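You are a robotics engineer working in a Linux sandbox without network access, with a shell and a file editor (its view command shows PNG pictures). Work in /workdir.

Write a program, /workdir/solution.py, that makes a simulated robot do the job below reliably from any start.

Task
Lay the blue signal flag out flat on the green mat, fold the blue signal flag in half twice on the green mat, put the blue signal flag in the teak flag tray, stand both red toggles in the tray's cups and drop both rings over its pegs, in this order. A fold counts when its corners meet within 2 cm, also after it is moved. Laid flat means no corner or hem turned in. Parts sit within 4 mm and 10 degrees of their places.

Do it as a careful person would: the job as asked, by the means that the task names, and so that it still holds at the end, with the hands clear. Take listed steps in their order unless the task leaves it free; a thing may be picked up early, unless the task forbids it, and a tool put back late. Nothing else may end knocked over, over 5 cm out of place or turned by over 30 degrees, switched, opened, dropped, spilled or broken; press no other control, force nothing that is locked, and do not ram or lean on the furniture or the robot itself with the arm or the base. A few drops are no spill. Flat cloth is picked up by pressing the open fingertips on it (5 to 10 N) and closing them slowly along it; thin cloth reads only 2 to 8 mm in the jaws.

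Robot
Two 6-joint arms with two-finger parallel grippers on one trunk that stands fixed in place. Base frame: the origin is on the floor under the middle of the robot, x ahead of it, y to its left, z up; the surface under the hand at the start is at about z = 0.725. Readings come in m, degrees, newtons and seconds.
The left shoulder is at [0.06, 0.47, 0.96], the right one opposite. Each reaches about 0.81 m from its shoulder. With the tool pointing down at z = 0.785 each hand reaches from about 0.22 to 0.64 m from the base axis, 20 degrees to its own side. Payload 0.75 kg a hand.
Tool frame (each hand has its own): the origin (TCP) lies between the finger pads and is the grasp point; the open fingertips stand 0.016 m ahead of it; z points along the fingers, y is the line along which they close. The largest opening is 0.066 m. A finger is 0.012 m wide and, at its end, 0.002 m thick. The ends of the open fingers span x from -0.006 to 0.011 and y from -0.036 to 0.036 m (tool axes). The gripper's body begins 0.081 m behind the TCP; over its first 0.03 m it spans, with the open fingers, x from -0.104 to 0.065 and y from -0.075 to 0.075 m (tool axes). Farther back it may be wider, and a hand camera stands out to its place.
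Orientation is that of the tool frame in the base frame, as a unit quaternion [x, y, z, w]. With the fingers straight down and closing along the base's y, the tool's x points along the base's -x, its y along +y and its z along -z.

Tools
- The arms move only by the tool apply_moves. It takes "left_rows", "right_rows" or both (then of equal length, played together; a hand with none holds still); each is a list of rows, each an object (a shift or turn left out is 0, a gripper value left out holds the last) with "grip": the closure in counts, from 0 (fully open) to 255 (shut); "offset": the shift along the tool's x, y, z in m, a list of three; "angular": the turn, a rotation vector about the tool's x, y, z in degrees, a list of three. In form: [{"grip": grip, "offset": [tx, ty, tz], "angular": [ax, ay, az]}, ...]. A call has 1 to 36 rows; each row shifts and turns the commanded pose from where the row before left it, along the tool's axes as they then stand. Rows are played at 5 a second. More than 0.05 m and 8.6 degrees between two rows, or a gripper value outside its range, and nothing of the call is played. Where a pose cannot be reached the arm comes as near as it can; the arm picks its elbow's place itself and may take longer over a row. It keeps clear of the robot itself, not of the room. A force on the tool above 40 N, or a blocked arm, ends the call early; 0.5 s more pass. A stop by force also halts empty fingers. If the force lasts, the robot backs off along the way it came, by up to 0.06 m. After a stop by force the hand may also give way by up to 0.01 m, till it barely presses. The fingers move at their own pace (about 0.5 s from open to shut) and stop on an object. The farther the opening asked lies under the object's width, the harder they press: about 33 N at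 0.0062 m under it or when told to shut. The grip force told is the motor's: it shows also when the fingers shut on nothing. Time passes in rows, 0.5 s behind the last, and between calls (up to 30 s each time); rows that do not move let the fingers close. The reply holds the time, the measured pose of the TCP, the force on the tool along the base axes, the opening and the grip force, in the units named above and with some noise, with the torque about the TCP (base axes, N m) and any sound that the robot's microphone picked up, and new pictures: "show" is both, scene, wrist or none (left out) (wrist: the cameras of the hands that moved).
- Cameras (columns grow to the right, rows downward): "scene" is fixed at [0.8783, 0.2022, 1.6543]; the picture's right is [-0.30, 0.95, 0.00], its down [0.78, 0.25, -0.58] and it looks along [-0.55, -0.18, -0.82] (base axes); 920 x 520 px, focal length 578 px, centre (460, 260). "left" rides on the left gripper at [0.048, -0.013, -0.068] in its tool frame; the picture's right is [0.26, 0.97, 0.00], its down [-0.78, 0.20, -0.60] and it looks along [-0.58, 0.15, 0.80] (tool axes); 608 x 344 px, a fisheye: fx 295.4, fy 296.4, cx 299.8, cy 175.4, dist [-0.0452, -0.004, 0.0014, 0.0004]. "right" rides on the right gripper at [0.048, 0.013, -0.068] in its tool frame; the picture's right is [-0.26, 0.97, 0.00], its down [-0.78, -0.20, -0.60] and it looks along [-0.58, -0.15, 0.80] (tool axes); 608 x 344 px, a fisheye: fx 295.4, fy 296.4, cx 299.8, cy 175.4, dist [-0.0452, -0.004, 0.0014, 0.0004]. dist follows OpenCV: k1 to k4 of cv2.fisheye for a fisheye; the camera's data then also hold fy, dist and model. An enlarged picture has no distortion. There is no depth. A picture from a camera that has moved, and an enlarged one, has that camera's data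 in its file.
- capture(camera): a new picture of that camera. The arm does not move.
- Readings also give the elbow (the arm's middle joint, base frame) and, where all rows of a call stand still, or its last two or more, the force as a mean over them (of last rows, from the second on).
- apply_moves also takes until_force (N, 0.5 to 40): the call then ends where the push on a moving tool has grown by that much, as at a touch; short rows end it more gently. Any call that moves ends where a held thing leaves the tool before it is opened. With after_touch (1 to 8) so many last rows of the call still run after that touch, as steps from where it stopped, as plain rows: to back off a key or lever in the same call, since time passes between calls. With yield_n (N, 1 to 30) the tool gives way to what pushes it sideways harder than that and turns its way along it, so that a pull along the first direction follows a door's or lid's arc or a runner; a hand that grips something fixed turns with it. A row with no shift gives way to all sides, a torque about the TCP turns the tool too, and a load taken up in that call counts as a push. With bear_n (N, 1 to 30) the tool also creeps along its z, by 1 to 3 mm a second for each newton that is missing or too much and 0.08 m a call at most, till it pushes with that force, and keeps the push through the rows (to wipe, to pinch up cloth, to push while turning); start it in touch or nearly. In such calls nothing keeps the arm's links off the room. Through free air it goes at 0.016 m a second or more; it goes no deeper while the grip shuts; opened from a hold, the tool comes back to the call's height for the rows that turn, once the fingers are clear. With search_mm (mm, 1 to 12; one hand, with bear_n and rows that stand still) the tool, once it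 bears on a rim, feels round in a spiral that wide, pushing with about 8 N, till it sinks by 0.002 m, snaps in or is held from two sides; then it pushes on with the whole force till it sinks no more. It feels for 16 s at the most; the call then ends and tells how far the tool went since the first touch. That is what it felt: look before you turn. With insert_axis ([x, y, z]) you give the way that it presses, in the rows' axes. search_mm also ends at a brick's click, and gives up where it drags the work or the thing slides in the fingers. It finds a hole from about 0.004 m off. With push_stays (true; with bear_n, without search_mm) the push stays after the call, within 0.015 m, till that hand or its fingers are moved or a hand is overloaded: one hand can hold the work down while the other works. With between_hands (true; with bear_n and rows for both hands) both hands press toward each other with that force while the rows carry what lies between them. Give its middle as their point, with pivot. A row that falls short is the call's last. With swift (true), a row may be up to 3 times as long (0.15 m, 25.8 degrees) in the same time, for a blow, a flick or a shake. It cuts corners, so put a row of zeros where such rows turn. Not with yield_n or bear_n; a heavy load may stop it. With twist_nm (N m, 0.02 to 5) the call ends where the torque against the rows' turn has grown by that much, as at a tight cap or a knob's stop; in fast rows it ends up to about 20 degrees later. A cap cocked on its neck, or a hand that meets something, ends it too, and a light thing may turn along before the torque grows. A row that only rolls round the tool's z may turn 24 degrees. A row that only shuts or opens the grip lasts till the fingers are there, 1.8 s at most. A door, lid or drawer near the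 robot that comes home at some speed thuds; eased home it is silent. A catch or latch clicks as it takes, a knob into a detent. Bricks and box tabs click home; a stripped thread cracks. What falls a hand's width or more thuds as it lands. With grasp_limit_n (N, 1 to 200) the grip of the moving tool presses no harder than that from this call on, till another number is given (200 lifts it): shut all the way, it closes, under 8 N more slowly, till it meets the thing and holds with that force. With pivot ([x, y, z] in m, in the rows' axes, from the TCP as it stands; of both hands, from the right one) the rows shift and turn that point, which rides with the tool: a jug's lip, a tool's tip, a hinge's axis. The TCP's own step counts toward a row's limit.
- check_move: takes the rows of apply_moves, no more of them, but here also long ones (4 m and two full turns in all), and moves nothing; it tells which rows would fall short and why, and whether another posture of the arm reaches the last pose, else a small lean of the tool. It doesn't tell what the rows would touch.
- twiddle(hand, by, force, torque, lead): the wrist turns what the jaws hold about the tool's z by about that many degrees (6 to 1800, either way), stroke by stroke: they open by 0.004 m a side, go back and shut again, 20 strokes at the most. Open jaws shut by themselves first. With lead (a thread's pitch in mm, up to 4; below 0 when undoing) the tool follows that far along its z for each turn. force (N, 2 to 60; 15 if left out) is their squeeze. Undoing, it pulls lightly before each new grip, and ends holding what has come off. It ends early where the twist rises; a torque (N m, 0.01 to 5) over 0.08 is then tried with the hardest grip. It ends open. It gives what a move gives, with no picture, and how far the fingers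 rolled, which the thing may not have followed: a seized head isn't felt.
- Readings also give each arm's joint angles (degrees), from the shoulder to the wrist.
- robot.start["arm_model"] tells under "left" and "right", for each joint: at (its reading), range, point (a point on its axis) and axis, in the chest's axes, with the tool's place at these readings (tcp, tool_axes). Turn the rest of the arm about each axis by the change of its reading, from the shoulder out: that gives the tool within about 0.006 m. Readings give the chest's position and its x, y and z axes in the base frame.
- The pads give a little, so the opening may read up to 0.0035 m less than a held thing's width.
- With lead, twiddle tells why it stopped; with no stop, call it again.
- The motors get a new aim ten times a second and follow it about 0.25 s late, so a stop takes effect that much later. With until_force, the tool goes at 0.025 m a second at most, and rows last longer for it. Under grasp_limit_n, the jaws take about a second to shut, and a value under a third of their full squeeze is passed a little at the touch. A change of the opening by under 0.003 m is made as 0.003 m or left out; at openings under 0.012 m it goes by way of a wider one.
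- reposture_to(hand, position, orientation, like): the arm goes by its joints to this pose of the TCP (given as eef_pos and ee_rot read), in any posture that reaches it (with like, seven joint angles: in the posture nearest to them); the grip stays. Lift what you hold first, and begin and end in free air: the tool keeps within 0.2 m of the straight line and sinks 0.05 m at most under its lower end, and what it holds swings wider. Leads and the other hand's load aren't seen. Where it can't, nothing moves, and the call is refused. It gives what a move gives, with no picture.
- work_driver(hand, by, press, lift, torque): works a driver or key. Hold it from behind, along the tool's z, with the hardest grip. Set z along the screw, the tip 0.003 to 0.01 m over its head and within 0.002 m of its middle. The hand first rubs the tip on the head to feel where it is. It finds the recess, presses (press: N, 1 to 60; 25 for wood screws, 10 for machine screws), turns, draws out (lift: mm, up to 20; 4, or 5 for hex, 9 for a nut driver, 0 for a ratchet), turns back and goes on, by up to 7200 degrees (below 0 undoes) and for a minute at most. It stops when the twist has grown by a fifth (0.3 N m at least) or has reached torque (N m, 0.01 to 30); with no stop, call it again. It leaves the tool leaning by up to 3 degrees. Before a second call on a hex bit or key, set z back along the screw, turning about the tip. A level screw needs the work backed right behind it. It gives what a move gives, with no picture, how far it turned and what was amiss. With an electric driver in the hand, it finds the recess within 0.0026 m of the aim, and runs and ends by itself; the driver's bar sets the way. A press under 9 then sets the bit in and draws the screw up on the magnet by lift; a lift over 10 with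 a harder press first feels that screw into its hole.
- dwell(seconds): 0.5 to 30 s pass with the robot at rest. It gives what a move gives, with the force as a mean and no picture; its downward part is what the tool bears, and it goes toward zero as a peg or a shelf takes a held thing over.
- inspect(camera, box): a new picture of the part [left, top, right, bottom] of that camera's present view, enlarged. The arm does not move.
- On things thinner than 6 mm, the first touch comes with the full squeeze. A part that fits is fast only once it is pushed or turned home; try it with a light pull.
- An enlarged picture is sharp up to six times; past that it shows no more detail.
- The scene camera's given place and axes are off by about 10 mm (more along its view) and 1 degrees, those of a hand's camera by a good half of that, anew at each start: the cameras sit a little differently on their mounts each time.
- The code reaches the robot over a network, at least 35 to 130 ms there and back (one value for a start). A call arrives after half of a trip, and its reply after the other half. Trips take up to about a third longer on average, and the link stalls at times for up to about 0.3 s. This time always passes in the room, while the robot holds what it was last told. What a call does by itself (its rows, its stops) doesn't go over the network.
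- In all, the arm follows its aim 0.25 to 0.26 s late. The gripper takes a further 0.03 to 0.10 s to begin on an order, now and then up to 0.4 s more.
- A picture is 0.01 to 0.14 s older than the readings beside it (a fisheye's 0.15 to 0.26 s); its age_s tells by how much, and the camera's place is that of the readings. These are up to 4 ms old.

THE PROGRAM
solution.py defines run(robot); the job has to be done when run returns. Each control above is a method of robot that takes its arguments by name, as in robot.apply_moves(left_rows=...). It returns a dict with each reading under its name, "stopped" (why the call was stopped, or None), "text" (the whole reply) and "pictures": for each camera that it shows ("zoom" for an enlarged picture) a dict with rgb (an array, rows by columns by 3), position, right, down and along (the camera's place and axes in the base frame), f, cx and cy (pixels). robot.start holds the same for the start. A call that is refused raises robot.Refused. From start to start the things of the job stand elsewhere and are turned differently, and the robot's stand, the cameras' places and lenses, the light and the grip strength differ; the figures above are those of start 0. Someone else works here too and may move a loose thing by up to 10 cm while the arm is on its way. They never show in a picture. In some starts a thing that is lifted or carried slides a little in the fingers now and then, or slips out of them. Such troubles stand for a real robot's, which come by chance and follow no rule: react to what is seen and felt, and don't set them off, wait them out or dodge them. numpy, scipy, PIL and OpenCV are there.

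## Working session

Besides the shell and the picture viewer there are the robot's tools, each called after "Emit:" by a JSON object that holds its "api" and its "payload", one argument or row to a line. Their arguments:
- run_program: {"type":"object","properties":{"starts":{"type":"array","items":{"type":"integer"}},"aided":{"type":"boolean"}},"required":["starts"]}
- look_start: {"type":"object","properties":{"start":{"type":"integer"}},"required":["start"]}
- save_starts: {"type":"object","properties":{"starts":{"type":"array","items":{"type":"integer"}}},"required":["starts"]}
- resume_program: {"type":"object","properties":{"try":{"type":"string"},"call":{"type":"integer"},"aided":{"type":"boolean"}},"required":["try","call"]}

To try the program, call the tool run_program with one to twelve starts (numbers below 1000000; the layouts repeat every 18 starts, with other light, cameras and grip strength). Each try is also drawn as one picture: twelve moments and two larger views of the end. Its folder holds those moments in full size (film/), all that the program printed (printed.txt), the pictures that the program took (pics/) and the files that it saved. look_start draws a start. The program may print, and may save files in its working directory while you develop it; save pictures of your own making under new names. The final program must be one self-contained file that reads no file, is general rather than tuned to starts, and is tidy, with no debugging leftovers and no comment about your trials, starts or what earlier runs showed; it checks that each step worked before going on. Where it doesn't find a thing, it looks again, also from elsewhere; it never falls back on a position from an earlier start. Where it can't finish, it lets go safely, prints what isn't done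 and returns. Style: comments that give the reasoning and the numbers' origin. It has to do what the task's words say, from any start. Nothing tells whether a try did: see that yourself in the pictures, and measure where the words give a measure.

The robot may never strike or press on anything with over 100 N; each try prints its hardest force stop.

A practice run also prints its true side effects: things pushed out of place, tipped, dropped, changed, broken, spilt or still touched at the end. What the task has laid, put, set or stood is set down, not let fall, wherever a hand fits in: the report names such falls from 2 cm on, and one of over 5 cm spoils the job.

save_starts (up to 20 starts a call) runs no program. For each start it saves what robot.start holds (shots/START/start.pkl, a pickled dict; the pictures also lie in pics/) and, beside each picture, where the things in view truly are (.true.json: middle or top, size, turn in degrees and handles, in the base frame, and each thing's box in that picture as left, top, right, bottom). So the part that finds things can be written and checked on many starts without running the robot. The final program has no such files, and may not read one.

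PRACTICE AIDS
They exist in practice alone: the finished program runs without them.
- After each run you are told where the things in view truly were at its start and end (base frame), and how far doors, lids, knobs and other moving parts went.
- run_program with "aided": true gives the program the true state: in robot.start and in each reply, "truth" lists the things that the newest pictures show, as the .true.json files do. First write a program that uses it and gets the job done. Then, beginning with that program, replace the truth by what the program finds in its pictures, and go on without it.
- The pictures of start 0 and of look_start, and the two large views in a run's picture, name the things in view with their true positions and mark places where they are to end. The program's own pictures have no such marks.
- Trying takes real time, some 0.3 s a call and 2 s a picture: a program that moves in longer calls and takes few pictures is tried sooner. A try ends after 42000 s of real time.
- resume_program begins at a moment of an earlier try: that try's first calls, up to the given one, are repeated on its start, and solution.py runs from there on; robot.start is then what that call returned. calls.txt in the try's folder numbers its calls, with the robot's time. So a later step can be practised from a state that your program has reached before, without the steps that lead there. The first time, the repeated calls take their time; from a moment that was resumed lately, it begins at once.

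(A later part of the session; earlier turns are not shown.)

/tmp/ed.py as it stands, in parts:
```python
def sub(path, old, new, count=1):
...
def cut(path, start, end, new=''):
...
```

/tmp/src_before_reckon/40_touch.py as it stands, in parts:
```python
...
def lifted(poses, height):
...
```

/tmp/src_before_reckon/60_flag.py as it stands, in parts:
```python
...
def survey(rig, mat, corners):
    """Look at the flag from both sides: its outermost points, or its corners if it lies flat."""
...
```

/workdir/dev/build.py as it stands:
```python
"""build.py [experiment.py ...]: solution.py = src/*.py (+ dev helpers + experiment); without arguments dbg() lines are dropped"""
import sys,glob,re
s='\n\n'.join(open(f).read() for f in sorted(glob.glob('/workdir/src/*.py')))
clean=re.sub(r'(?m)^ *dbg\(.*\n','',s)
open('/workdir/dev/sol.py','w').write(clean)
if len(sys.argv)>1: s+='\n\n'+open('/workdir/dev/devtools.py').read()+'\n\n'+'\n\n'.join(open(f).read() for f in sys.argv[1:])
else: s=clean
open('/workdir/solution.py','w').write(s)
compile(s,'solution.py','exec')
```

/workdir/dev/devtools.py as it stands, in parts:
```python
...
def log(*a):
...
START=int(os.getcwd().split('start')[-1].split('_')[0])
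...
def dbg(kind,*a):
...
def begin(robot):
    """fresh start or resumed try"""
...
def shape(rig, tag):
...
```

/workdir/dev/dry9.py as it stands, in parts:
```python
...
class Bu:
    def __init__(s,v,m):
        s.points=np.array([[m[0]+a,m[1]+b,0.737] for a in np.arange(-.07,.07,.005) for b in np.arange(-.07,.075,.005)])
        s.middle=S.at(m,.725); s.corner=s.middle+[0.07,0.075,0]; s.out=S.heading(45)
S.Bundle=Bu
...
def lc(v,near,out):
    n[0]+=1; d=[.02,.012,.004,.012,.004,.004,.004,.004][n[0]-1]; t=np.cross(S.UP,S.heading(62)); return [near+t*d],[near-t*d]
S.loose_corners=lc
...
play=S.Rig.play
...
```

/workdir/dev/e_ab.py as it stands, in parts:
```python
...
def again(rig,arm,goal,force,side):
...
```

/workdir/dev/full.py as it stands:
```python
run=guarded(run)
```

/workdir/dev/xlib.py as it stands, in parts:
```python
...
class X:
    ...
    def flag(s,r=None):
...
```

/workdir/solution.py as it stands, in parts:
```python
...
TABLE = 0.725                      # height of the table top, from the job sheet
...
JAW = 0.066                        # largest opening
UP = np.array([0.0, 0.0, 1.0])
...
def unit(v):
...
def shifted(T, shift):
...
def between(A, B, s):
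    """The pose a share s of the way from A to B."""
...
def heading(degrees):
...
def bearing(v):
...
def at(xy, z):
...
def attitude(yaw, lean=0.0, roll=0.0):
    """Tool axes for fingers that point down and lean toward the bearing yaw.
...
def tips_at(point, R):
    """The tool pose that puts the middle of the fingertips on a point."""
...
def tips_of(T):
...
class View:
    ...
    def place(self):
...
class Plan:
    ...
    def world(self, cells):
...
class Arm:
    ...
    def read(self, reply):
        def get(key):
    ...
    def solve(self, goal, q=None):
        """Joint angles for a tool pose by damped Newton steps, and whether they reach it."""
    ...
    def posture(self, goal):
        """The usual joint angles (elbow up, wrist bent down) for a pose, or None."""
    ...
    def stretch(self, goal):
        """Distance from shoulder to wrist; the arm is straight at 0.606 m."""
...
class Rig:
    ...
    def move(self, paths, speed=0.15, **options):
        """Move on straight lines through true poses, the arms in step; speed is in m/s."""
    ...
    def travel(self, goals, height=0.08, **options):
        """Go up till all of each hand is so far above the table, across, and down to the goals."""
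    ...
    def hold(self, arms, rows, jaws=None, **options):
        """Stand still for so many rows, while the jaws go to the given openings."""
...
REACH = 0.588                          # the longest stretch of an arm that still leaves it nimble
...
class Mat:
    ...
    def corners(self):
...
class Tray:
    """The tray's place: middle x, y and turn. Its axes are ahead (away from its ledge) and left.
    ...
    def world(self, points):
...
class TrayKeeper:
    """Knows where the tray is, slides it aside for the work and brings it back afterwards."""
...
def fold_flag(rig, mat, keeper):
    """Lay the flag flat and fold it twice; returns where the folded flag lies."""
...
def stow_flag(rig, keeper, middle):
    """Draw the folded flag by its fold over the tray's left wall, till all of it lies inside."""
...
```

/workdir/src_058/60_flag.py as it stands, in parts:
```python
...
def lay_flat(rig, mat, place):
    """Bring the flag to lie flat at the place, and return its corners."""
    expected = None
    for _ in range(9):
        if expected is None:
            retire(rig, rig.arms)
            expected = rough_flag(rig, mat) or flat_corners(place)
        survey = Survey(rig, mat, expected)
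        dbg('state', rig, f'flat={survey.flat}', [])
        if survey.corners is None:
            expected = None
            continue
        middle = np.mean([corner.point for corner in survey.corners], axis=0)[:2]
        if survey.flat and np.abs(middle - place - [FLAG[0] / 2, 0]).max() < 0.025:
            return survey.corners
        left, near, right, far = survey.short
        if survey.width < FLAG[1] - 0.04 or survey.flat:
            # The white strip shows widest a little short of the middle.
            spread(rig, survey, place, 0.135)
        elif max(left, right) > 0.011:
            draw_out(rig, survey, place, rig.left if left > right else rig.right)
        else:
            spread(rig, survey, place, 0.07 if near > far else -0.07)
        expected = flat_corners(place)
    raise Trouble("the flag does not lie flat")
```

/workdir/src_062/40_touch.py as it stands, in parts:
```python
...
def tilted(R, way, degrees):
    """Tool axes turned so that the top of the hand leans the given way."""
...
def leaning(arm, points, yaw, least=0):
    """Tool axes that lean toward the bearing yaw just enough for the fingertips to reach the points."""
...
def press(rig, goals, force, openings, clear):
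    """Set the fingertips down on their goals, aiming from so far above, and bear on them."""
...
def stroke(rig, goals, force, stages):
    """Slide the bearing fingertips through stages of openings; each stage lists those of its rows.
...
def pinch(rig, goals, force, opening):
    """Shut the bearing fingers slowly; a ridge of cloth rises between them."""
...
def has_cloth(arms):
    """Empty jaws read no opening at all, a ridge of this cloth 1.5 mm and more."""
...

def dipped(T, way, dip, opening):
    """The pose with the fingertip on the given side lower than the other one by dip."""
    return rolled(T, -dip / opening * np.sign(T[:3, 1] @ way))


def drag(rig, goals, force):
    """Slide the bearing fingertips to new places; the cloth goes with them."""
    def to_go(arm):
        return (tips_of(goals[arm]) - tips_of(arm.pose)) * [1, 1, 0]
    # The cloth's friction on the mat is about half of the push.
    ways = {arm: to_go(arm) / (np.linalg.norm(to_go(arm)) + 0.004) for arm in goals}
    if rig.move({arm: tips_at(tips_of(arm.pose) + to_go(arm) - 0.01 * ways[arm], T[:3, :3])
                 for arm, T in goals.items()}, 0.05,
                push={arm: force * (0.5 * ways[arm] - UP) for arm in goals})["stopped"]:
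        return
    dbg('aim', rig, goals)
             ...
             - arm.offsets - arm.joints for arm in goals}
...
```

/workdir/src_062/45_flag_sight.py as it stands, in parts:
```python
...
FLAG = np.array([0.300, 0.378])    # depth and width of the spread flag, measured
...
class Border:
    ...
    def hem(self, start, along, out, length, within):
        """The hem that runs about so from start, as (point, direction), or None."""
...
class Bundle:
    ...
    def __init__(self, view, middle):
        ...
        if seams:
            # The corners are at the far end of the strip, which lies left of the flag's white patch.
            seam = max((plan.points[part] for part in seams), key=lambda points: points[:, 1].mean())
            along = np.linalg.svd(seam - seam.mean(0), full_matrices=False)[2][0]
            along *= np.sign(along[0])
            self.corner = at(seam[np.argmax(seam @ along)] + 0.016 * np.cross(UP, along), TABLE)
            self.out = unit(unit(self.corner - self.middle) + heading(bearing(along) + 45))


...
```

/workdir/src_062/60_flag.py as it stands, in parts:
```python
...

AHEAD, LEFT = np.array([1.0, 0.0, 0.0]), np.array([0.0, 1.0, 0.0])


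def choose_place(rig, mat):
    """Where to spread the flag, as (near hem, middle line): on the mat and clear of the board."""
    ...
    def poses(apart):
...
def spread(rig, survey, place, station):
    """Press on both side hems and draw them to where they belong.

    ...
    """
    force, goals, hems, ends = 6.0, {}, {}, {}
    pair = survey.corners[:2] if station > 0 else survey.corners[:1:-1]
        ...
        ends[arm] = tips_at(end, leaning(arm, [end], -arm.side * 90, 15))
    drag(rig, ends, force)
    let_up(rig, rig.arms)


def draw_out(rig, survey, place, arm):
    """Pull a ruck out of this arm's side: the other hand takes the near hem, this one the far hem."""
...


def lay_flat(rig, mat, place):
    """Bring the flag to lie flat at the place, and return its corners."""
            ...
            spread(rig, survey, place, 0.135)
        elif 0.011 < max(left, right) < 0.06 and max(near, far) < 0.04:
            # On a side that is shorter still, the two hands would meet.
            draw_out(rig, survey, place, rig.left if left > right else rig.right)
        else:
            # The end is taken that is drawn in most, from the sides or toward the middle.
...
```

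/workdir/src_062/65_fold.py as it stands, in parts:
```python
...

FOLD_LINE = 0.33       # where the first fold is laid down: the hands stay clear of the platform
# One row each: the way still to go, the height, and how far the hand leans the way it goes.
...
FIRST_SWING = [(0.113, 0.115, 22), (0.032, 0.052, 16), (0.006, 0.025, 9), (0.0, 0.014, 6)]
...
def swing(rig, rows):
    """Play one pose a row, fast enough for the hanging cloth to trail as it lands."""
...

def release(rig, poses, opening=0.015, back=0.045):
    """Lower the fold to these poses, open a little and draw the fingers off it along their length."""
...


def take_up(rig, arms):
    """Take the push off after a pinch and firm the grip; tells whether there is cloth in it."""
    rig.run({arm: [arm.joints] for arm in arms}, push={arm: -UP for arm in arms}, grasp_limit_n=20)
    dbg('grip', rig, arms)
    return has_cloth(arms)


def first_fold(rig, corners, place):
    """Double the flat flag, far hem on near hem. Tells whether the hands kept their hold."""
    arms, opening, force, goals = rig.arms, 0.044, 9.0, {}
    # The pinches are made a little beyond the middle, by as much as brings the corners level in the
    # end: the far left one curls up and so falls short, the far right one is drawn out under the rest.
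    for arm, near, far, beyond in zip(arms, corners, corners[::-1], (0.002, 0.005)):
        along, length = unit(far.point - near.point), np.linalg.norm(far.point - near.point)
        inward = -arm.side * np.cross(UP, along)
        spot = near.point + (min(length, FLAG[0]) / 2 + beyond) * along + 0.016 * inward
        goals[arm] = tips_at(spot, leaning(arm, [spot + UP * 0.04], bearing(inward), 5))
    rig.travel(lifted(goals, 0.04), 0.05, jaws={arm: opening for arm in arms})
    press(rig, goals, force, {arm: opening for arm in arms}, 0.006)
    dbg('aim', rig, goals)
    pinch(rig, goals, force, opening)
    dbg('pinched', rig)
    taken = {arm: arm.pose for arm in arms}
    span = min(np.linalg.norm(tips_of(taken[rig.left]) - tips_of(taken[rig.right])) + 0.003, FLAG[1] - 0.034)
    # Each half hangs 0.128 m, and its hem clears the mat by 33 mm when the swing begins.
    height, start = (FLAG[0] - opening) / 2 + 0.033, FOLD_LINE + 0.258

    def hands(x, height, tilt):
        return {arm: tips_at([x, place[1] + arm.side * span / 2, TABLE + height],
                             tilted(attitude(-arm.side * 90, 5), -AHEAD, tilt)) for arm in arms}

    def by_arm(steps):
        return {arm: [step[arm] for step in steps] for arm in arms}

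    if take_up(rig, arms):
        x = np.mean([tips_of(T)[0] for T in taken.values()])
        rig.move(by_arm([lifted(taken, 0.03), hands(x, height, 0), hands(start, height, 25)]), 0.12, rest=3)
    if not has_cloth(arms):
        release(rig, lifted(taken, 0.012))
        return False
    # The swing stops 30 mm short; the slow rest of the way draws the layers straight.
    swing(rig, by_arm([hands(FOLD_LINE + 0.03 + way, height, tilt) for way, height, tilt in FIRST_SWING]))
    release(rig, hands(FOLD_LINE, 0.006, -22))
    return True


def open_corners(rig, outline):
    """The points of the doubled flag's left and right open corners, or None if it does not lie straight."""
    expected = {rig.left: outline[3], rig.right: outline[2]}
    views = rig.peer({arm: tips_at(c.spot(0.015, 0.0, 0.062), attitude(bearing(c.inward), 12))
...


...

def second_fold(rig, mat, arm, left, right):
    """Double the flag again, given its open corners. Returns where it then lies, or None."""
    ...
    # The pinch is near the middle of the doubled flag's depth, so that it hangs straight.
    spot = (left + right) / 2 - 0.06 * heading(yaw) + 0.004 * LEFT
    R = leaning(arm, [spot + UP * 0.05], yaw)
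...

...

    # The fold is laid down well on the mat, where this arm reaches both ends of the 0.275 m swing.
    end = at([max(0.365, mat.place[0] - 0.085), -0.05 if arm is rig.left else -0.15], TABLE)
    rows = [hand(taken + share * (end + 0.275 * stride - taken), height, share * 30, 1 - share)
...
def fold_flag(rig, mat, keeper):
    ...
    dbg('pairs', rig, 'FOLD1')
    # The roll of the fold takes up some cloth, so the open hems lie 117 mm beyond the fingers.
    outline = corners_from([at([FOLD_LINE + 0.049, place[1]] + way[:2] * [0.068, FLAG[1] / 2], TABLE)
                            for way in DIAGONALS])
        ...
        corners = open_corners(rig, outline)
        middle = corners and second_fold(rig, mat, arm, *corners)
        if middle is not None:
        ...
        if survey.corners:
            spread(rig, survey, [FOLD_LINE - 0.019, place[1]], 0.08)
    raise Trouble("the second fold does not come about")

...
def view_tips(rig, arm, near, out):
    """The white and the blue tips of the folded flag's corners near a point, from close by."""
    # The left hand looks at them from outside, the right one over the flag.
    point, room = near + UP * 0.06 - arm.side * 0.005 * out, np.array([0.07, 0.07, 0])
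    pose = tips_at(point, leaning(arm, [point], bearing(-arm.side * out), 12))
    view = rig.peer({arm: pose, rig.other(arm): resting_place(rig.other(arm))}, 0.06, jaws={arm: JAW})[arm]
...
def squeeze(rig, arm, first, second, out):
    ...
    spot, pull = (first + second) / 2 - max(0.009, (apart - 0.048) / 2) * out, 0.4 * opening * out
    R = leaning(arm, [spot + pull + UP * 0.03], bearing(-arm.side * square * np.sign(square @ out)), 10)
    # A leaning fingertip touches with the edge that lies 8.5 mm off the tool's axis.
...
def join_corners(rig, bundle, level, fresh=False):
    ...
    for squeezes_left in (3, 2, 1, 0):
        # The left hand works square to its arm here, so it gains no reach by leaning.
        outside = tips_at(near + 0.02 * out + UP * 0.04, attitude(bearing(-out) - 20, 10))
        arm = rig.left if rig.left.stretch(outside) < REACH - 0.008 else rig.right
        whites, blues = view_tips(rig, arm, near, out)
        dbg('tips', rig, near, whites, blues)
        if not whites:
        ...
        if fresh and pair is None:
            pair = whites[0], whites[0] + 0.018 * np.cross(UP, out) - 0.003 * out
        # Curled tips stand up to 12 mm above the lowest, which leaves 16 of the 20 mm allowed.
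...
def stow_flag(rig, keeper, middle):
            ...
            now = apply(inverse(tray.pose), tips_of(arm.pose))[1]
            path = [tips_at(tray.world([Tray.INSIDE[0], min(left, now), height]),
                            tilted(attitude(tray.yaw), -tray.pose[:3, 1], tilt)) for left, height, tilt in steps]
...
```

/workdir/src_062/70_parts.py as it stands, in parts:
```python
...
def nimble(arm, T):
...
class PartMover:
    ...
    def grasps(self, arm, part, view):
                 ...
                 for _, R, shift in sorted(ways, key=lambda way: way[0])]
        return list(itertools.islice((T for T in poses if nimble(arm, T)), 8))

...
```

```bash
cd /workdir; cat > /tmp/e1.py <<'E'
exec(open('/tmp/ed.py').read())
# ---- drag with levelling
cut('src/40_touch.py','def drag(rig, goals, force):',None,'''def drag(rig, goals, force, opening):
    """Slide the bearing fingertips to new places; the cloth goes with them."""
    def to_go(arm):
        return (tips_of(goals[arm]) - tips_of(arm.pose)) * [1, 1, 0]
    ways = {arm: to_go(arm) / (np.linalg.norm(to_go(arm)) + 0.004) for arm in goals}
    ends = {arm: tips_at(tips_of(arm.pose) + to_go(arm) - 0.01 * ways[arm], T[:3, :3])
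            for arm, T in goals.items()}
    for share in (0.25, 0.45, 1):
        # A fingertip that does not bear lets the cloth ruck up under it.
        stroke(rig, goals, force, {arm: [[opening]] for arm in goals})
        # The cloth's friction on the mat is about half of the push.
        if rig.move({arm: between(arm.pose, ends[arm], share) for arm in goals}, 0.05,
                    push={arm: force * (0.5 * ways[arm] - UP) for arm in goals})["stopped"]:
            return
    dbg('stroke', rig, goals, {arm: 0 for arm in goals})
    # The soft arms run on or lag by some millimetres, so the rest of the way is measured.
    steps = {arm: arm.solve(shifted(arm.pose, to_go(arm)), arm.joints + arm.offsets)[0]
             - arm.offsets - arm.joints for arm in goals}
    rig.play({arm: [arm.command + share * steps[arm] for share in (0.5, 1)] for arm in goals})
    dbg('aim', rig, goals)
''')
sub('src/40_touch.py','''def dipped(T, way''','''def take_up(rig, arms):
    """Take the push off after a pinch and firm the grip; tells whether there is cloth in it."""
    rig.run({arm: [arm.joints] for arm in arms}, push={arm: -UP for arm in arms}, grasp_limit_n=20)
    dbg('grip', rig, arms)
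    return has_cloth(arms)


def release(rig, poses, opening=0.015, back=0.045):
    """Lower the cloth to these poses, open and draw the fingers off it along their length."""
    rig.move(poses, 0.06, grasp_limit_n=200)
    rig.hold(list(poses), 2, jaws={arm: opening for arm in poses})
    rig.move({arm: shifted(T, -back * T[:3, 2]) for arm, T in poses.items()}, 0.08)


def dipped(T, way''')
cut('src/65_fold.py','def release(rig','def first_fold')
sub('src/60_flag.py','force, goals, hems, ends = 6.0, {}, {}, {}','force, goals, hems, ends = 9.0, {}, {}, {}')
sub('src/60_flag.py','drag(rig, ends, force)','drag(rig, ends, force, JAW)')
sub('src/60_flag.py','''AHEAD, LEFT = np.array([1.0, 0.0, 0.0]), np.array([0.0, 1.0, 0.0])
''','''AHEAD, LEFT = np.array([1.0, 0.0, 0.0]), np.array([0.0, 1.0, 0.0])
PINCH = 0.044      # the cloth that a pinch at a side hem gathers: enough for a ridge that holds
INSET = 0.016      # so far inside the hem it is made, which on the left is still on the white strip
''')
cut('src/60_flag.py','def draw_out(rig','def lay_flat','''def pinch_hems(rig, corners, opposite, stations):
    """Pinch up each side hem so far from its corner, toward the opposite one. Tells whether both hands hold."""
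    force, goals, openings = 9.0, {}, {arm: PINCH for arm in rig.arms}
    for arm, corner, end, station in zip(rig.arms, corners, opposite, stations):
        along = unit(end.point - corner.point)
        inward = -arm.side * np.sign(along[0]) * np.cross(UP, along)
        spot = corner.point + station * along + INSET * inward
        goals[arm] = tips_at(spot, leaning(arm, [spot + UP * 0.04], bearing(inward), 5))
    rig.travel(lifted(goals, 0.04), 0.05, jaws=openings)
    press(rig, goals, force, openings, 0.006)
    dbg('aim', rig, goals)
    pinch(rig, goals, force, PINCH)
    dbg('pinched', rig)
    return take_up(rig, rig.arms)


def drape(rig, corners, place):
    """Hang the flag up by its far corners, so that its rucks fall out, and lay it down again."""
    station = PINCH / 2 + 0.01
    hanging = FLAG[0] - station - PINCH / 2

    def hand(arm, ahead, height):
        spot = at(place + [ahead, arm.side * (FLAG[1] / 2 - INSET - 0.002)], TABLE + height)
        return tips_at(spot, leaning(arm, [spot], -arm.side * 90, 5))

    if not pinch_hems(rig, corners[:1:-1], corners[:2], (station, station)):
        return release(rig, {arm: shifted(arm.pose, UP * 0.004) for arm in rig.arms}, PINCH)
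    rig.move({arm: [shifted(arm.pose, UP * 0.02), hand(arm, -0.03, hanging + 0.034)] for arm in rig.arms},
             0.12, rest=4)
    dbg('state', rig, 'hung', rig.arms)
    # The hands go ahead a little faster than they sink, so the cloth is laid out taut.
    rig.move({arm: [hand(arm, -0.01, hanging), hand(arm, hanging - 0.016, 0.03)] for arm in rig.arms}, 0.1)
    release(rig, {arm: hand(arm, hanging + 0.004, 0.004) for arm in rig.arms}, PINCH)


''')
sub('src/60_flag.py','''        elif 0.011 < max(left, right) < 0.06 and max(near, far) < 0.04:
            # On a side that is shorter still, the two hands would meet.
            draw_out(rig, survey, place, rig.left if left > right else rig.right)
''','''        elif max(left, right) > 0.011:
            drape(rig, survey.corners, place)
''')
# ---- first fold away from the robot
sub('src/65_fold.py','FOLD_LINE = 0.33       # where the first fold is laid down: the hands stay clear of the platform',
 'FOLD_LINE = 0.485      # where the first fold is laid down: its swing starts clear of the platform')
cut('src/65_fold.py','def first_fold','def open_corners','''def first_fold(rig, corners, place):
    """Double the flat flag, near hem on far hem. Tells whether the hands kept their hold.

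    The near right and far left corners curl toward the upper face. Folded this
    way round, both end face down and so lie flat.
    """
    arms = rig.arms
    # The lower half goes round the roll of the fold, so it gets 8 mm more.
    stations = [min(np.linalg.norm(far.point - near.point), FLAG[0]) / 2 - 0.004
                for near, far in zip(corners[:2], corners[::-1])]
    held = pinch_hems(rig, corners[:2], corners[::-1], stations)
    taken = {arm: arm.pose for arm in arms}
    span = np.linalg.norm(tips_of(taken[rig.left]) - tips_of(taken[rig.right]))
    span = min(span + 0.003, FLAG[1] - 2 * INSET - 0.002)
    # Each half hangs 0.128 m, and its hem clears the mat by 33 mm when the swing begins.
    height, start = (FLAG[0] - PINCH) / 2 + 0.033, FOLD_LINE - 0.258

    def hands(x, height, tilt):
        return {arm: tips_at([x, place[1] + arm.side * span / 2, TABLE + height],
                             tilted(attitude(-arm.side * 90, 5), AHEAD, tilt)) for arm in arms}

    def by_arm(steps):
        return {arm: [step[arm] for step in steps] for arm in arms}

    if held:
        x = np.mean([tips_of(T)[0] for T in taken.values()])
        rig.move(by_arm([lifted(taken, 0.03), hands(x, height, 0), hands(start, height, 25)]), 0.12, rest=3)
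    if not has_cloth(arms):
        release(rig, lifted(taken, 0.012))
        return False
    # The swing stops 30 mm short; the slow rest of the way draws the layers straight.
    swing(rig, by_arm([hands(FOLD_LINE - 0.03 - way, height, tilt) for way, height, tilt in FIRST_SWING]))
    release(rig, hands(FOLD_LINE, 0.006, -22))
    return True


''')
sub('src/65_fold.py','expected = {rig.left: outline[3], rig.right: outline[2]}','expected = dict(zip(rig.arms, outline))')
sub('src/65_fold.py','spot = (left + right) / 2 - 0.06 * heading(yaw) + 0.004 * LEFT','spot = (left + right) / 2 + 0.066 * heading(yaw) + 0.004 * LEFT')
sub('src/65_fold.py','end = at([max(0.365, mat.place[0] - 0.085), -0.05 if arm is rig.left else -0.15], TABLE)','end = at([0.39, -0.05 if arm is rig.left else -0.16], TABLE)')
sub('src/65_fold.py','def second_fold(rig, mat, arm, left, right):','def second_fold(rig, arm, left, right):')
sub('src/65_fold.py','second_fold(rig, mat, arm, *corners)','second_fold(rig, arm, *corners)')
sub('src/65_fold.py','so the open hems lie 117 mm beyond the fingers.','so the open hems lie 117 mm behind the fingers.')
sub('src/65_fold.py','at([FOLD_LINE + 0.049, place[1]]','at([FOLD_LINE - 0.049, place[1]]')
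sub('src/65_fold.py','spread(rig, survey, [FOLD_LINE - 0.019, place[1]], 0.08)','spread(rig, survey, [FOLD_LINE - 0.117, place[1]], 0.055)')
# ---- bundle
sub('src/45_flag_sight.py','# The corners are at the far end of the strip','# The corners are at the near end of the strip')
sub('src/45_flag_sight.py','along *= np.sign(along[0])','along *= -np.sign(along[0])')
sub('src/45_flag_sight.py','0.016 * np.cross(UP, along), TABLE)','0.016 * np.cross(along, UP), TABLE)')
sub('src/45_flag_sight.py','heading(bearing(along) + 45))','heading(bearing(along) - 45))')
sub('src/65_fold.py','''    # The left hand looks at them from outside, the right one over the flag.
    point, room = near + UP * 0.06 - arm.side * 0.005 * out, np.array([0.07, 0.07, 0])
    pose = tips_at(point, leaning(arm, [point], bearing(-arm.side * out), 12))''','''    point, room = near + UP * 0.06 - 0.005 * out, np.array([0.07, 0.07, 0])
    pose = tips_at(point, leaning(arm, [point], bearing(-out), 12))''')
sub('src/65_fold.py','bearing(-arm.side * square * np.sign(square @ out)), 10)','bearing(-square * np.sign(square @ out)), 10)')
sub('src/65_fold.py','''        # The left hand works square to its arm here, so it gains no reach by leaning.
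        outside = tips_at(near + 0.02 * out + UP * 0.04, attitude(bearing(-out) - 20, 10))
        arm = rig.left if rig.left.stretch(outside) < REACH - 0.008 else rig.right
        whites, blues = view_tips(rig, arm, near, out)
''','''        # The corners point toward the left arm, so it is taken wherever it reaches them.
        reaches = rig.left.stretch(tips_at(near, attitude(bearing(-out), 14))) < REACH - 0.015
        arm = rig.left if reaches else rig.right
        whites, blues = view_tips(rig, arm, near, out)
        # Farther off than a fold or a squeeze ever leaves a corner, there is only the other end of a hem.
        blues = [tip for tip in blues if np.linalg.norm(tip - whites[0]) < (0.075 if fresh else 0.045)]
''')
sub('src/65_fold.py','whites[0] + 0.018 * np.cross(UP, out) - 0.003 * out','whites[0] + 0.018 * np.cross(out, UP) - 0.003 * out')
sub('src/65_fold.py','tray.world([Tray.INSIDE[0], min(left, now), height])','tray.world([Tray.INSIDE[0] + 0.008, min(left, now), height])')
# ---- parts: the hand has to be able to hover too
sub('src/70_parts.py','''        return list(itertools.islice((T for T in poses if nimble(arm, T)), 8))''','''        # The arm has to reach the place from which the hand comes down, too.
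        good = (T for T in poses if nimble(arm, T) and arm.posture(shifted(T, UP * 0.025 - 0.04 * T[:3, 2])) is not None)
        return list(itertools.islice(good, 8))''')
E
python3 /tmp/e1.py && sed -i 's/s.corner=s.middle+\[0.07,0.075,0\]; s.out=S.heading(45)/s.corner=s.middle+[-0.066,0.075,0]; s.out=S.heading(135)/; s/S.heading(62))/S.heading(152))/' dev/dry9.py && python3 dev/build.py dev/full.py && python3 dev/lint.py solution.py -u | tail; for s in 0 1 2 14; do python3 dev/dry9.py $s; done 2>&1 | cut -c1-200 | head -80
```

```text
unused logarm
unused snap
unused begin
unused pinched
unused aim2
unused clamp
unused calibrated
unused squeezing
unused var ORDER 2394
long lines [529, 941, 1034, 1045, 1265, 1271, 1283, 1519, 1563, 1959, 2002, 2014, 2060, 2074, 2087, 2178, 2287, 2289, 2307, 2325, 2326, 2327, 2335, 2338, 2340, 2341, 2342, 2346, 2355, 2378, 2381, 2383, 2388, 2392, 2393, 2395, 2400, 2403, 2411]
All done.
0 0.415 0.005 213.69999999999604

All done.
1 0.465 -0.045 215.29999999999592

All done.
2 0.415 0.055 215.29999999999595

All done.
14 0.465 -0.095 216.69999999999584
```

```bash
cd /workdir; cat > dev/e_var.py <<'E'
_Survey=Survey; _forced=[START in (264,268)]
class Survey(_Survey):
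    def __init__(s,rig,mat,exp):
        _Survey.__init__(s,rig,mat,exp)
        if s.flat and _forced[0]:
            _forced[0]=False; s.flat=False; s.short=s.short+[0.02,0,0,0]; log('FORCED DRAPE')
_drag=drag; _roll=[{265:1,269:-1}.get(START,0)]
def drag(rig,goals,force,opening):
    if _roll[0]:
        log('ROLLED',_roll[0]); goals={a:dipped(T,-AHEAD*_roll[0],0.0023,JAW) for a,T in goals.items()}; _roll[0]=0
    _drag(rig,goals,force,opening)
@guarded
def run(robot):
    rig,mat=begin(robot)
    keeper=TrayKeeper(rig)
    middle=fold_flag(rig,mat,keeper)
    stow_flag(rig,keeper,middle)
    shape(rig,'STOWED')
E
(for s in 3 7 12 16; do python3 dev/dry9.py $s; done 2>&1 | cut -c1-200 | head -30); python3 dev/build.py dev/e_var.py && python3 dev/lint.py solution.py | head -5; ls dev/cal | tr '\n' ' '
```

```text
All done.
3 0.415 -0.045 214.89999999999594

All done.
7 0.415 0.055 215.29999999999595

All done.
12 0.415 0.105 214.89999999999594

All done.
16 0.415 0.105 214.89999999999594

0.pkl 108.pkl 126.pkl 144.pkl 162.pkl 18.pkl 180.pkl 198.pkl 216.pkl 217.pkl 218.pkl 219.pkl 220.pkl 221.pkl 222.pkl 223.pkl 224.pkl 228.pkl 230.pkl 232.pkl 235.pkl 236.pkl 237.pkl 239.pkl 241.pkl 243.pkl 244.pkl 245.pkl 246.pkl 248.pkl 249.pkl 251.pkl 252.pkl 253.pkl 254.pkl 255.pkl 256.pkl 257.pkl 258.pkl 259.pkl 260.pkl 261.pkl 262.pkl 263.pkl 264.pkl 265.pkl 266.pkl 267.pkl 268.pkl 269.pkl 270.pkl 271.pkl 272.pkl 273.pkl 274.pkl 275.pkl 36.pkl 54.pkl 72.pkl 90.pkl 
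```

Emit:
{"api": "run_program", "payload": {
  "starts": [264,265,266,267,268,269,270,271,272,273,274,275],
  "aided": true
}}

```text
start 264: the program ran to its end; ended at 298 s after 186 calls; force stops 0; side effects: none; picture: runs/064_start264/film.png
truly, at the start (base frame, m): blue signal flag middle [0.416, 0.12, 0.732], its own corners [[0.277, 0.241, 0.725], [0.268, -0.013, 0.736], [0.568, -0.005, 0.725], [0.572, 0.19, 0.727]], 63% lying open; green mat top [0.415, 0.105, 0.725], turned -90.0 degrees; teak flag tray inside top [0.432, -0.278, 0.731], turned -93.0 degrees; teak flag tray middle [0.407, -0.277, 0.741], turned -93.0 degrees; flag toggle middle [0.259, 0.498, 0.747], turned 37.0 degrees; halyard ring middle [0.362, 0.527, 0.728], turned -75.0 degrees; flag toggle middle [0.326, 0.372, 0.756], turned 173.0 degrees; halyard ring middle [0.32, 0.439, 0.737], turned 144.0 degrees; toggle board middle [0.35, 0.435, 0.733], turned -90.0 degrees
truly, at the end (base frame, m): blue signal flag middle [0.514, 0.076, 0.729], its own corners [[0.507, 0.258, 0.725], [0.516, -0.092, 0.725], [0.522, -0.105, 0.731], [0.52, 0.261, 0.725]], 14% lying open; green mat top [0.415, 0.105, 0.725], turned -90.0 degrees; teak flag tray inside top [0.431, -0.335, 0.731], turned -93.0 degrees; teak flag tray middle [0.406, -0.334, 0.741], turned -93.0 degrees; flag toggle middle [0.259, 0.498, 0.747], turned 37.0 degrees; halyard ring middle [0.362, 0.527, 0.728], turned -75.0 degrees; flag toggle middle [0.326, 0.372, 0.756], turned 173.0 degrees; halyard ring middle [0.32, 0.439, 0.737], turned 144.0 degrees; toggle board middle [0.35, 0.435, 0.733], turned -90.0 degrees; teak scrubbing brush middle [0.895, -0.265, 0.745], turned -97.0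 degrees
TROUBLE the flag does not lie flat

start 265: the program ran to its end; ended at 209 s after 157 calls; force stops 0; side effects: none; picture: runs/064_start265/film.png
truly, at the start (base frame, m): blue signal flag middle [0.416, -0.03, 0.732], its own corners [[0.277, 0.091, 0.725], [0.268, -0.163, 0.736], [0.568, -0.155, 0.725], [0.572, 0.04, 0.727]], 63% lying open; green mat top [0.415, -0.045, 0.725], turned -90.0 degrees; teak flag tray inside top [0.419, -0.39, 0.731], turned -94.0 degrees; teak flag tray middle [0.394, -0.389, 0.741], turned -94.0 degrees; flag toggle middle [0.373, 0.409, 0.747], turned 166.0 degrees; halyard ring middle [0.31, 0.328, 0.737], turned 171.0 degrees; flag toggle middle [0.427, 0.256, 0.756], turned -130.0 degrees; halyard ring middle [0.422, 0.305, 0.737], turned -135.0 degrees; toggle board middle [0.37, 0.27, 0.733], turned -95.0 degrees
truly, at the end (base frame, m): blue signal flag middle [0.425, -0.465, 0.737], its own corners [[0.355, -0.406, 0.735], [0.37, -0.421, 0.731], [0.362, -0.407, 0.732], [0.37, -0.406, 0.731]], 16% lying open; green mat top [0.415, -0.045, 0.725], turned -90.0 degrees; teak flag tray inside top [0.425, -0.442, 0.731], turned -94.0 degrees; teak flag tray middle [0.4, -0.441, 0.741], turned -94.0 degrees; flag toggle middle [0.373, 0.409, 0.747], turned 166.0 degrees; halyard ring middle [0.31, 0.328, 0.737], turned 171.0 degrees; flag toggle middle [0.427, 0.256, 0.756], turned -130.0 degrees; halyard ring middle [0.422, 0.305, 0.737], turned -135.0 degrees; toggle board middle [0.37, 0.27, 0.733], turned -95.0 degrees

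start 266: the program ran to its end; ended at 159 s after 118 calls; force stops 0; side effects: none; picture: runs/064_start266/film.png
truly, at the start (base frame, m): blue signal flag middle [0.466, -0.08, 0.732], its own corners [[0.327, 0.041, 0.725], [0.318, -0.213, 0.736], [0.618, -0.205, 0.725], [0.622, -0.01, 0.727]], 63% lying open; green mat top [0.465, -0.095, 0.725], turned -90.0 degrees; teak flag tray inside top [0.493, -0.411, 0.731], turned -72.0 degrees; teak flag tray middle [0.469, -0.418, 0.741], turned -72.0 degrees; flag toggle middle [0.437, 0.36, 0.747], turned -60.0 degrees; halyard ring middle [0.351, 0.316, 0.728], turned 21.0 degrees; flag toggle middle [0.305, 0.219, 0.734], turned 82.0 degrees; halyard ring middle [0.39, 0.246, 0.741], turned 167.0 degrees; toggle board middle [0.4, 0.235, 0.733], turned -90.0 degrees
truly, at the end (base frame, m): blue signal flag middle [0.506, -0.478, 0.739], its own corners [[0.419, -0.437, 0.738], [0.435, -0.44, 0.731], [0.428, -0.433, 0.731], [0.443, -0.442, 0.732]], 17% lying open; green mat top [0.465, -0.095, 0.725], turned -90.0 degrees; teak flag tray inside top [0.495, -0.456, 0.731], turned -74.0 degrees; teak flag tray middle [0.471, -0.463, 0.741], turned -74.0 degrees; flag toggle middle [0.437, 0.36, 0.747], turned -60.0 degrees; halyard ring middle [0.351, 0.316, 0.728], turned 21.0 degrees; flag toggle middle [0.305, 0.219, 0.734], turned 82.0 degrees; halyard ring middle [0.39, 0.246, 0.741], turned 167.0 degrees; toggle board middle [0.4, 0.235, 0.733], turned -90.0 degrees

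start 267: the program ran to its end; ended at 279 s after 181 calls; force stops 0; side effects: none; picture: runs/064_start267/film.png
truly, at the start (base frame, m): blue signal flag middle [0.416, -0.03, 0.732], its own corners [[0.277, 0.091, 0.725], [0.268, -0.163, 0.736], [0.568, -0.155, 0.725], [0.572, 0.04, 0.727]], 63% lying open; green mat top [0.415, -0.045, 0.725], turned -90.0 degrees; teak flag tray inside top [0.394, -0.397, 0.731], turned -104.0 degrees; teak flag tray middle [0.37, -0.39, 0.741], turned -104.0 degrees; flag toggle middle [0.372, 0.427, 0.734], turned -155.0 degrees; halyard ring middle [0.298, 0.356, 0.734], turned -77.0 degrees; flag toggle middle [0.401, 0.374, 0.734], turned 162.0 degrees; halyard ring middle [0.425, 0.238, 0.735], turned -94.0 degrees; toggle board middle [0.35, 0.285, 0.733], turned -90.0 degrees
truly, at the end (base frame, m): blue signal flag middle [0.51, -0.036, 0.728], its own corners [[0.472, 0.118, 0.725], [0.511, -0.223, 0.735], [0.499, -0.209, 0.725], [0.498, 0.143, 0.725]], 16% lying open; green mat top [0.415, -0.045, 0.725], turned -90.0 degrees; teak flag tray inside top [0.427, -0.467, 0.731], turned -104.0 degrees; teak flag tray middle [0.403, -0.461, 0.741], turned -104.0 degrees; flag toggle middle [0.372, 0.427, 0.734], turned -155.0 degrees; halyard ring middle [0.298, 0.356, 0.734], turned -77.0 degrees; flag toggle middle [0.401, 0.374, 0.734], turned 162.0 degrees; halyard ring middle [0.425, 0.238, 0.735], turned -94.0 degrees; toggle board middle [0.35, 0.285, 0.733], turned -90.0 degrees; teak scrubbing brush middle [0.895, -0.415, 0.745], turned -97.0 degrees
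TROUBLE the flag does not lie flat

start 268: the program ran to its end; ended at 299 s after 185 calls; force stops 0; side effects: none; picture: runs/064_start268/film.png
truly, at the start (base frame, m): blue signal flag middle [0.416, 0.12, 0.732], its own corners [[0.277, 0.241, 0.725], [0.268, -0.013, 0.736], [0.568, -0.005, 0.725], [0.572, 0.19, 0.727]], 63% lying open; green mat top [0.415, 0.105, 0.725], turned -90.0 degrees; teak flag tray inside top [0.39, -0.242, 0.731], turned -84.0 degrees; teak flag tray middle [0.365, -0.245, 0.741], turned -84.0 degrees; flag toggle middle [0.323, 0.539, 0.747], turned 119.0 degrees; halyard ring middle [0.299, 0.465, 0.742], turned 133.0 degrees; flag toggle middle [0.326, 0.34, 0.734], turned 2.0 degrees; halyard ring middle [0.318, 0.403, 0.744], turned -90.0 degrees; toggle board middle [0.35, 0.435, 0.733], turned -90.0 degrees
truly, at the end (base frame, m): blue signal flag middle [0.498, 0.077, 0.728], its own corners [[0.545, 0.248, 0.731], [0.511, -0.108, 0.725], [0.461, -0.102, 0.733], [0.516, 0.258, 0.725]], 21% lying open; green mat top [0.415, 0.105, 0.725], turned -90.0 degrees; teak flag tray inside top [0.415, -0.335, 0.731], turned -84.0 degrees; teak flag tray middle [0.39, -0.338, 0.741], turned -84.0 degrees; flag toggle middle [0.323, 0.539, 0.747], turned 119.0 degrees; halyard ring middle [0.299, 0.465, 0.742], turned 133.0 degrees; flag toggle middle [0.326, 0.34, 0.734], turned 2.0 degrees; halyard ring middle [0.318, 0.403, 0.744], turned -90.0 degrees; toggle board middle [0.35, 0.435, 0.733], turned -90.0 degrees; teak scrubbing brush middle [0.895, -0.265, 0.745], turned -97.0 degrees
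TROUBLE the flag does not lie flat

start 269: the program ran to its end; ended at 205 s after 161 calls; force stops 0; side effects: none; picture: runs/064_start269/film.png
truly, at the start (base frame, m): blue signal flag middle [0.416, -0.03, 0.732], its own corners [[0.277, 0.091, 0.725], [0.268, -0.163, 0.736], [0.568, -0.155, 0.725], [0.572, 0.04, 0.727]], 63% lying open; green mat top [0.415, -0.045, 0.725], turned -90.0 degrees; teak flag tray inside top [0.426, -0.382, 0.731], turned -114.0 degrees; teak flag tray middle [0.403, -0.372, 0.741], turned -114.0 degrees; flag toggle middle [0.313, 0.401, 0.747], turned 142.0 degrees; halyard ring middle [0.371, 0.386, 0.728], turned -47.0 degrees; flag toggle middle [0.406, 0.215, 0.756], turned -60.0 degrees; halyard ring middle [0.361, 0.285, 0.737], turned -129.0 degrees; toggle board middle [0.348, 0.259, 0.733], turned -79.0 degrees
truly, at the end (base frame, m): blue signal flag middle [0.415, -0.464, 0.739], its own corners [[0.403, -0.377, 0.739], [0.39, -0.404, 0.731], [0.388, -0.386, 0.732], [0.389, -0.399, 0.738]], 16% lying open; green mat top [0.415, -0.045, 0.725], turned -90.0 degrees; teak flag tray inside top [0.441, -0.488, 0.731], turned -114.0 degrees; teak flag tray middle [0.418, -0.478, 0.741], turned -114.0 degrees; flag toggle middle [0.313, 0.401, 0.747], turned 142.0 degrees; halyard ring middle [0.371, 0.386, 0.728], turned -47.0 degrees; flag toggle middle [0.406, 0.215, 0.756], turned -60.0 degrees; halyard ring middle [0.361, 0.285, 0.737], turned -129.0 degrees; toggle board middle [0.348, 0.259, 0.733], turned -79.0 degrees

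start 270: the program ran to its end; ended at 172 s after 130 calls; force stops 0; side effects: none; picture: runs/064_start270/film.png
truly, at the start (base frame, m): blue signal flag middle [0.416, 0.02, 0.732], its own corners [[0.277, 0.141, 0.725], [0.268, -0.113, 0.736], [0.568, -0.105, 0.725], [0.572, 0.09, 0.727]], 63% lying open; green mat top [0.415, 0.005, 0.725], turned -90.0 degrees; teak flag tray inside top [0.408, -0.359, 0.731], turned -66.0 degrees; teak flag tray middle [0.385, -0.369, 0.741], turned -66.0 degrees; flag toggle middle [0.268, 0.445, 0.747], turned 27.0 degrees; halyard ring middle [0.282, 0.4, 0.735], turned -65.0 degrees; flag toggle middle [0.329, 0.341, 0.756], turned -42.0 degrees; halyard ring middle [0.374, 0.336, 0.737], turned -177.0 degrees; toggle board middle [0.314, 0.325, 0.733], turned -98.0 degrees
truly, at the end (base frame, m): blue signal flag middle [0.305, -0.045, 0.731], its own corners [[0.245, 0.013, 0.736], [0.248, 0.035, 0.725], [0.238, 0.035, 0.725], [0.243, 0.007, 0.726]], 22% lying open; green mat top [0.415, 0.005, 0.725], turned -90.0 degrees; teak flag tray inside top [0.43, -0.453, 0.731], turned -67.0 degrees; teak flag tray middle [0.407, -0.462, 0.741], turned -67.0 degrees; flag toggle middle [0.268, 0.445, 0.747], turned 27.0 degrees; halyard ring middle [0.282, 0.4, 0.735], turned -65.0 degrees; flag toggle middle [0.329, 0.341, 0.756], turned -42.0 degrees; halyard ring middle [0.374, 0.336, 0.737], turned -177.0 degrees; toggle board middle [0.314, 0.325, 0.733], turned -98.0 degrees
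TROUBLE the flag's corners do not meet

start 271: the program ran to its end; ended at 162 s after 118 calls; force stops 0; side effects: none; picture: runs/064_start271/film.png
truly, at the start (base frame, m): blue signal flag middle [0.466, -0.03, 0.732], its own corners [[0.327, 0.091, 0.725], [0.318, -0.163, 0.736], [0.618, -0.155, 0.725], [0.622, 0.04, 0.727]], 63% lying open; green mat top [0.465, -0.045, 0.725], turned -90.0 degrees; teak flag tray inside top [0.512, -0.373, 0.731], turned -96.0 degrees; teak flag tray middle [0.487, -0.371, 0.741], turned -96.0 degrees; flag toggle middle [0.302, 0.32, 0.734], turned 84.0 degrees; halyard ring middle [0.382, 0.382, 0.728], turned -20.0 degrees; flag toggle middle [0.498, 0.3, 0.734], turned -92.0 degrees; halyard ring middle [0.351, 0.215, 0.737], turned 100.0 degrees; toggle board middle [0.394, 0.277, 0.733], turned -94.0 degrees
truly, at the end (base frame, m): blue signal flag middle [0.511, -0.463, 0.738], its own corners [[0.451, -0.391, 0.741], [0.454, -0.388, 0.731], [0.447, -0.385, 0.744], [0.462, -0.412, 0.733]], 18% lying open; green mat top [0.465, -0.045, 0.725], turned -90.0 degrees; teak flag tray inside top [0.514, -0.448, 0.731], turned -96.0 degrees; teak flag tray middle [0.489, -0.446, 0.741], turned -96.0 degrees; flag toggle middle [0.302, 0.32, 0.734], turned 84.0 degrees; halyard ring middle [0.382, 0.382, 0.728], turned -20.0 degrees; flag toggle middle [0.498, 0.3, 0.734], turned -92.0 degrees; halyard ring middle [0.351, 0.215, 0.737], turned 100.0 degrees; toggle board middle [0.394, 0.277, 0.733], turned -94.0 degrees

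start 272: the program ran to its end; ended at 175 s after 130 calls; force stops 0; side effects: none; picture: runs/064_start272/film.png
truly, at the start (base frame, m): blue signal flag middle [0.416, 0.07, 0.732], its own corners [[0.277, 0.191, 0.725], [0.268, -0.063, 0.736], [0.568, -0.055, 0.725], [0.572, 0.14, 0.727]], 63% lying open; green mat top [0.415, 0.055, 0.725], turned -90.0 degrees; teak flag tray inside top [0.47, -0.278, 0.731], turned -106.0 degrees; teak flag tray middle [0.446, -0.271, 0.741], turned -106.0 degrees; flag toggle middle [0.272, 0.475, 0.747], turned -56.0 degrees; halyard ring middle [0.261, 0.421, 0.728], turned -168.0 degrees; flag toggle middle [0.381, 0.326, 0.756], turned -105.0 degrees; halyard ring middle [0.289, 0.363, 0.737], turned -153.0 degrees; toggle board middle [0.35, 0.385, 0.733], turned -90.0 degrees
truly, at the end (base frame, m): blue signal flag middle [0.47, -0.44, 0.737], its own corners [[0.429, -0.348, 0.732], [0.428, -0.364, 0.731], [0.428, -0.356, 0.731], [0.428, -0.353, 0.731]], 18% lying open; green mat top [0.415, 0.055, 0.725], turned -90.0 degrees; teak flag tray inside top [0.47, -0.413, 0.731], turned -106.0 degrees; teak flag tray middle [0.446, -0.406, 0.741], turned -106.0 degrees; flag toggle middle [0.272, 0.475, 0.747], turned -56.0 degrees; halyard ring middle [0.261, 0.421, 0.728], turned -168.0 degrees; flag toggle middle [0.381, 0.326, 0.756], turned -105.0 degrees; halyard ring middle [0.289, 0.363, 0.737], turned -153.0 degrees; toggle board middle [0.35, 0.385, 0.733], turned -90.0 degrees

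start 273: the program ran to its end; ended at 178 s after 133 calls; force stops 0; side effects: none; picture: runs/064_start273/film.png
truly, at the start (base frame, m): blue signal flag middle [0.416, -0.03, 0.732], its own corners [[0.277, 0.091, 0.725], [0.268, -0.163, 0.736], [0.568, -0.155, 0.725], [0.572, 0.04, 0.727]], 63% lying open; green mat top [0.415, -0.045, 0.725], turned -90.0 degrees; teak flag tray inside top [0.394, -0.436, 0.731], turned -101.0 degrees; teak flag tray middle [0.369, -0.431, 0.741], turned -101.0 degrees; flag toggle middle [0.297, 0.31, 0.734], turned -86.0 degrees; halyard ring middle [0.353, 0.386, 0.728], turned -95.0 degrees; flag toggle middle [0.429, 0.309, 0.756], turned 125.0 degrees; halyard ring middle [0.327, 0.241, 0.737], turned 90.0 degrees; toggle board middle [0.389, 0.27, 0.733], turned -91.0 degrees
truly, at the end (base frame, m): blue signal flag middle [0.44, -0.478, 0.738], its own corners [[0.388, -0.404, 0.743], [0.392, -0.401, 0.731], [0.382, -0.397, 0.735], [0.405, -0.406, 0.738]], 17% lying open; green mat top [0.415, -0.045, 0.725], turned -90.0 degrees; teak flag tray inside top [0.437, -0.465, 0.731], turned -100.0 degrees; teak flag tray middle [0.412, -0.461, 0.741], turned -100.0 degrees; flag toggle middle [0.297, 0.31, 0.734], turned -86.0 degrees; halyard ring middle [0.353, 0.386, 0.728], turned -95.0 degrees; flag toggle middle [0.429, 0.309, 0.756], turned 125.0 degrees; halyard ring middle [0.327, 0.241, 0.737], turned 90.0 degrees; toggle board middle [0.389, 0.27, 0.733], turned -91.0 degrees

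start 274: the program ran to its end; ended at 156 s after 115 calls; force stops 0; side effects: none; picture: runs/064_start274/film.png
truly, at the start (base frame, m): blue signal flag middle [0.416, -0.03, 0.732], its own corners [[0.277, 0.091, 0.725], [0.268, -0.163, 0.736], [0.568, -0.155, 0.725], [0.572, 0.04, 0.727]], 63% lying open; green mat top [0.415, -0.045, 0.725], turned -90.0 degrees; teak flag tray inside top [0.422, -0.342, 0.731], turned -88.0 degrees; teak flag tray middle [0.397, -0.343, 0.741], turned -88.0 degrees; flag toggle middle [0.364, 0.338, 0.756], turned -177.0 degrees; halyard ring middle [0.373, 0.386, 0.728], turned -152.0 degrees; flag toggle middle [0.33, 0.276, 0.756], turned 63.0 degrees; halyard ring middle [0.31, 0.213, 0.737], turned 137.0 degrees; toggle board middle [0.345, 0.278, 0.733], turned -84.0 degrees
truly, at the end (base frame, m): blue signal flag middle [0.425, -0.444, 0.737], its own corners [[0.363, -0.361, 0.738], [0.365, -0.374, 0.731], [0.359, -0.371, 0.732], [0.362, -0.363, 0.735]], 18% lying open; green mat top [0.415, -0.045, 0.725], turned -90.0 degrees; teak flag tray inside top [0.419, -0.432, 0.731], turned -89.0 degrees; teak flag tray middle [0.394, -0.433, 0.741], turned -89.0 degrees; flag toggle middle [0.364, 0.338, 0.756], turned -177.0 degrees; halyard ring middle [0.373, 0.386, 0.728], turned -152.0 degrees; flag toggle middle [0.33, 0.276, 0.756], turned 63.0 degrees; halyard ring middle [0.31, 0.213, 0.737], turned 137.0 degrees; toggle board middle [0.345, 0.278, 0.733], turned -84.0 degrees

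start 275: the program ran to its end; ended at 154 s after 118 calls; force stops 0; side effects: none; picture: runs/064_start275/film.png
truly, at the start (base frame, m): blue signal flag middle [0.416, -0.03, 0.732], its own corners [[0.277, 0.091, 0.725], [0.268, -0.163, 0.736], [0.568, -0.155, 0.725], [0.572, 0.04, 0.727]], 63% lying open; green mat top [0.415, -0.045, 0.725], turned -90.0 degrees; teak flag tray inside top [0.41, -0.312, 0.731], turned -85.0 degrees; teak flag tray middle [0.385, -0.314, 0.741], turned -85.0 degrees; flag toggle middle [0.276, 0.396, 0.747], turned 141.0 degrees; halyard ring middle [0.334, 0.378, 0.728], turned -102.0 degrees; flag toggle middle [0.368, 0.281, 0.756], turned 175.0 degrees; halyard ring middle [0.416, 0.356, 0.734], turned -18.0 degrees; toggle board middle [0.35, 0.285, 0.733], turned -90.0 degrees
truly, at the end (base frame, m): blue signal flag middle [0.422, -0.452, 0.738], its own corners [[0.364, -0.376, 0.733], [0.368, -0.379, 0.731], [0.362, -0.371, 0.731], [0.365, -0.38, 0.732]], 17% lying open; green mat top [0.415, -0.045, 0.725], turned -90.0 degrees; teak flag tray inside top [0.416, -0.434, 0.731], turned -86.0 degrees; teak flag tray middle [0.391, -0.436, 0.741], turned -86.0 degrees; flag toggle middle [0.276, 0.396, 0.747], turned 141.0 degrees; halyard ring middle [0.334, 0.378, 0.728], turned -102.0 degrees; flag toggle middle [0.368, 0.281, 0.756], turned 175.0 degrees; halyard ring middle [0.416, 0.356, 0.734], turned -18.0 degrees; toggle board middle [0.35, 0.285, 0.733], turned -90.0 degrees
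```

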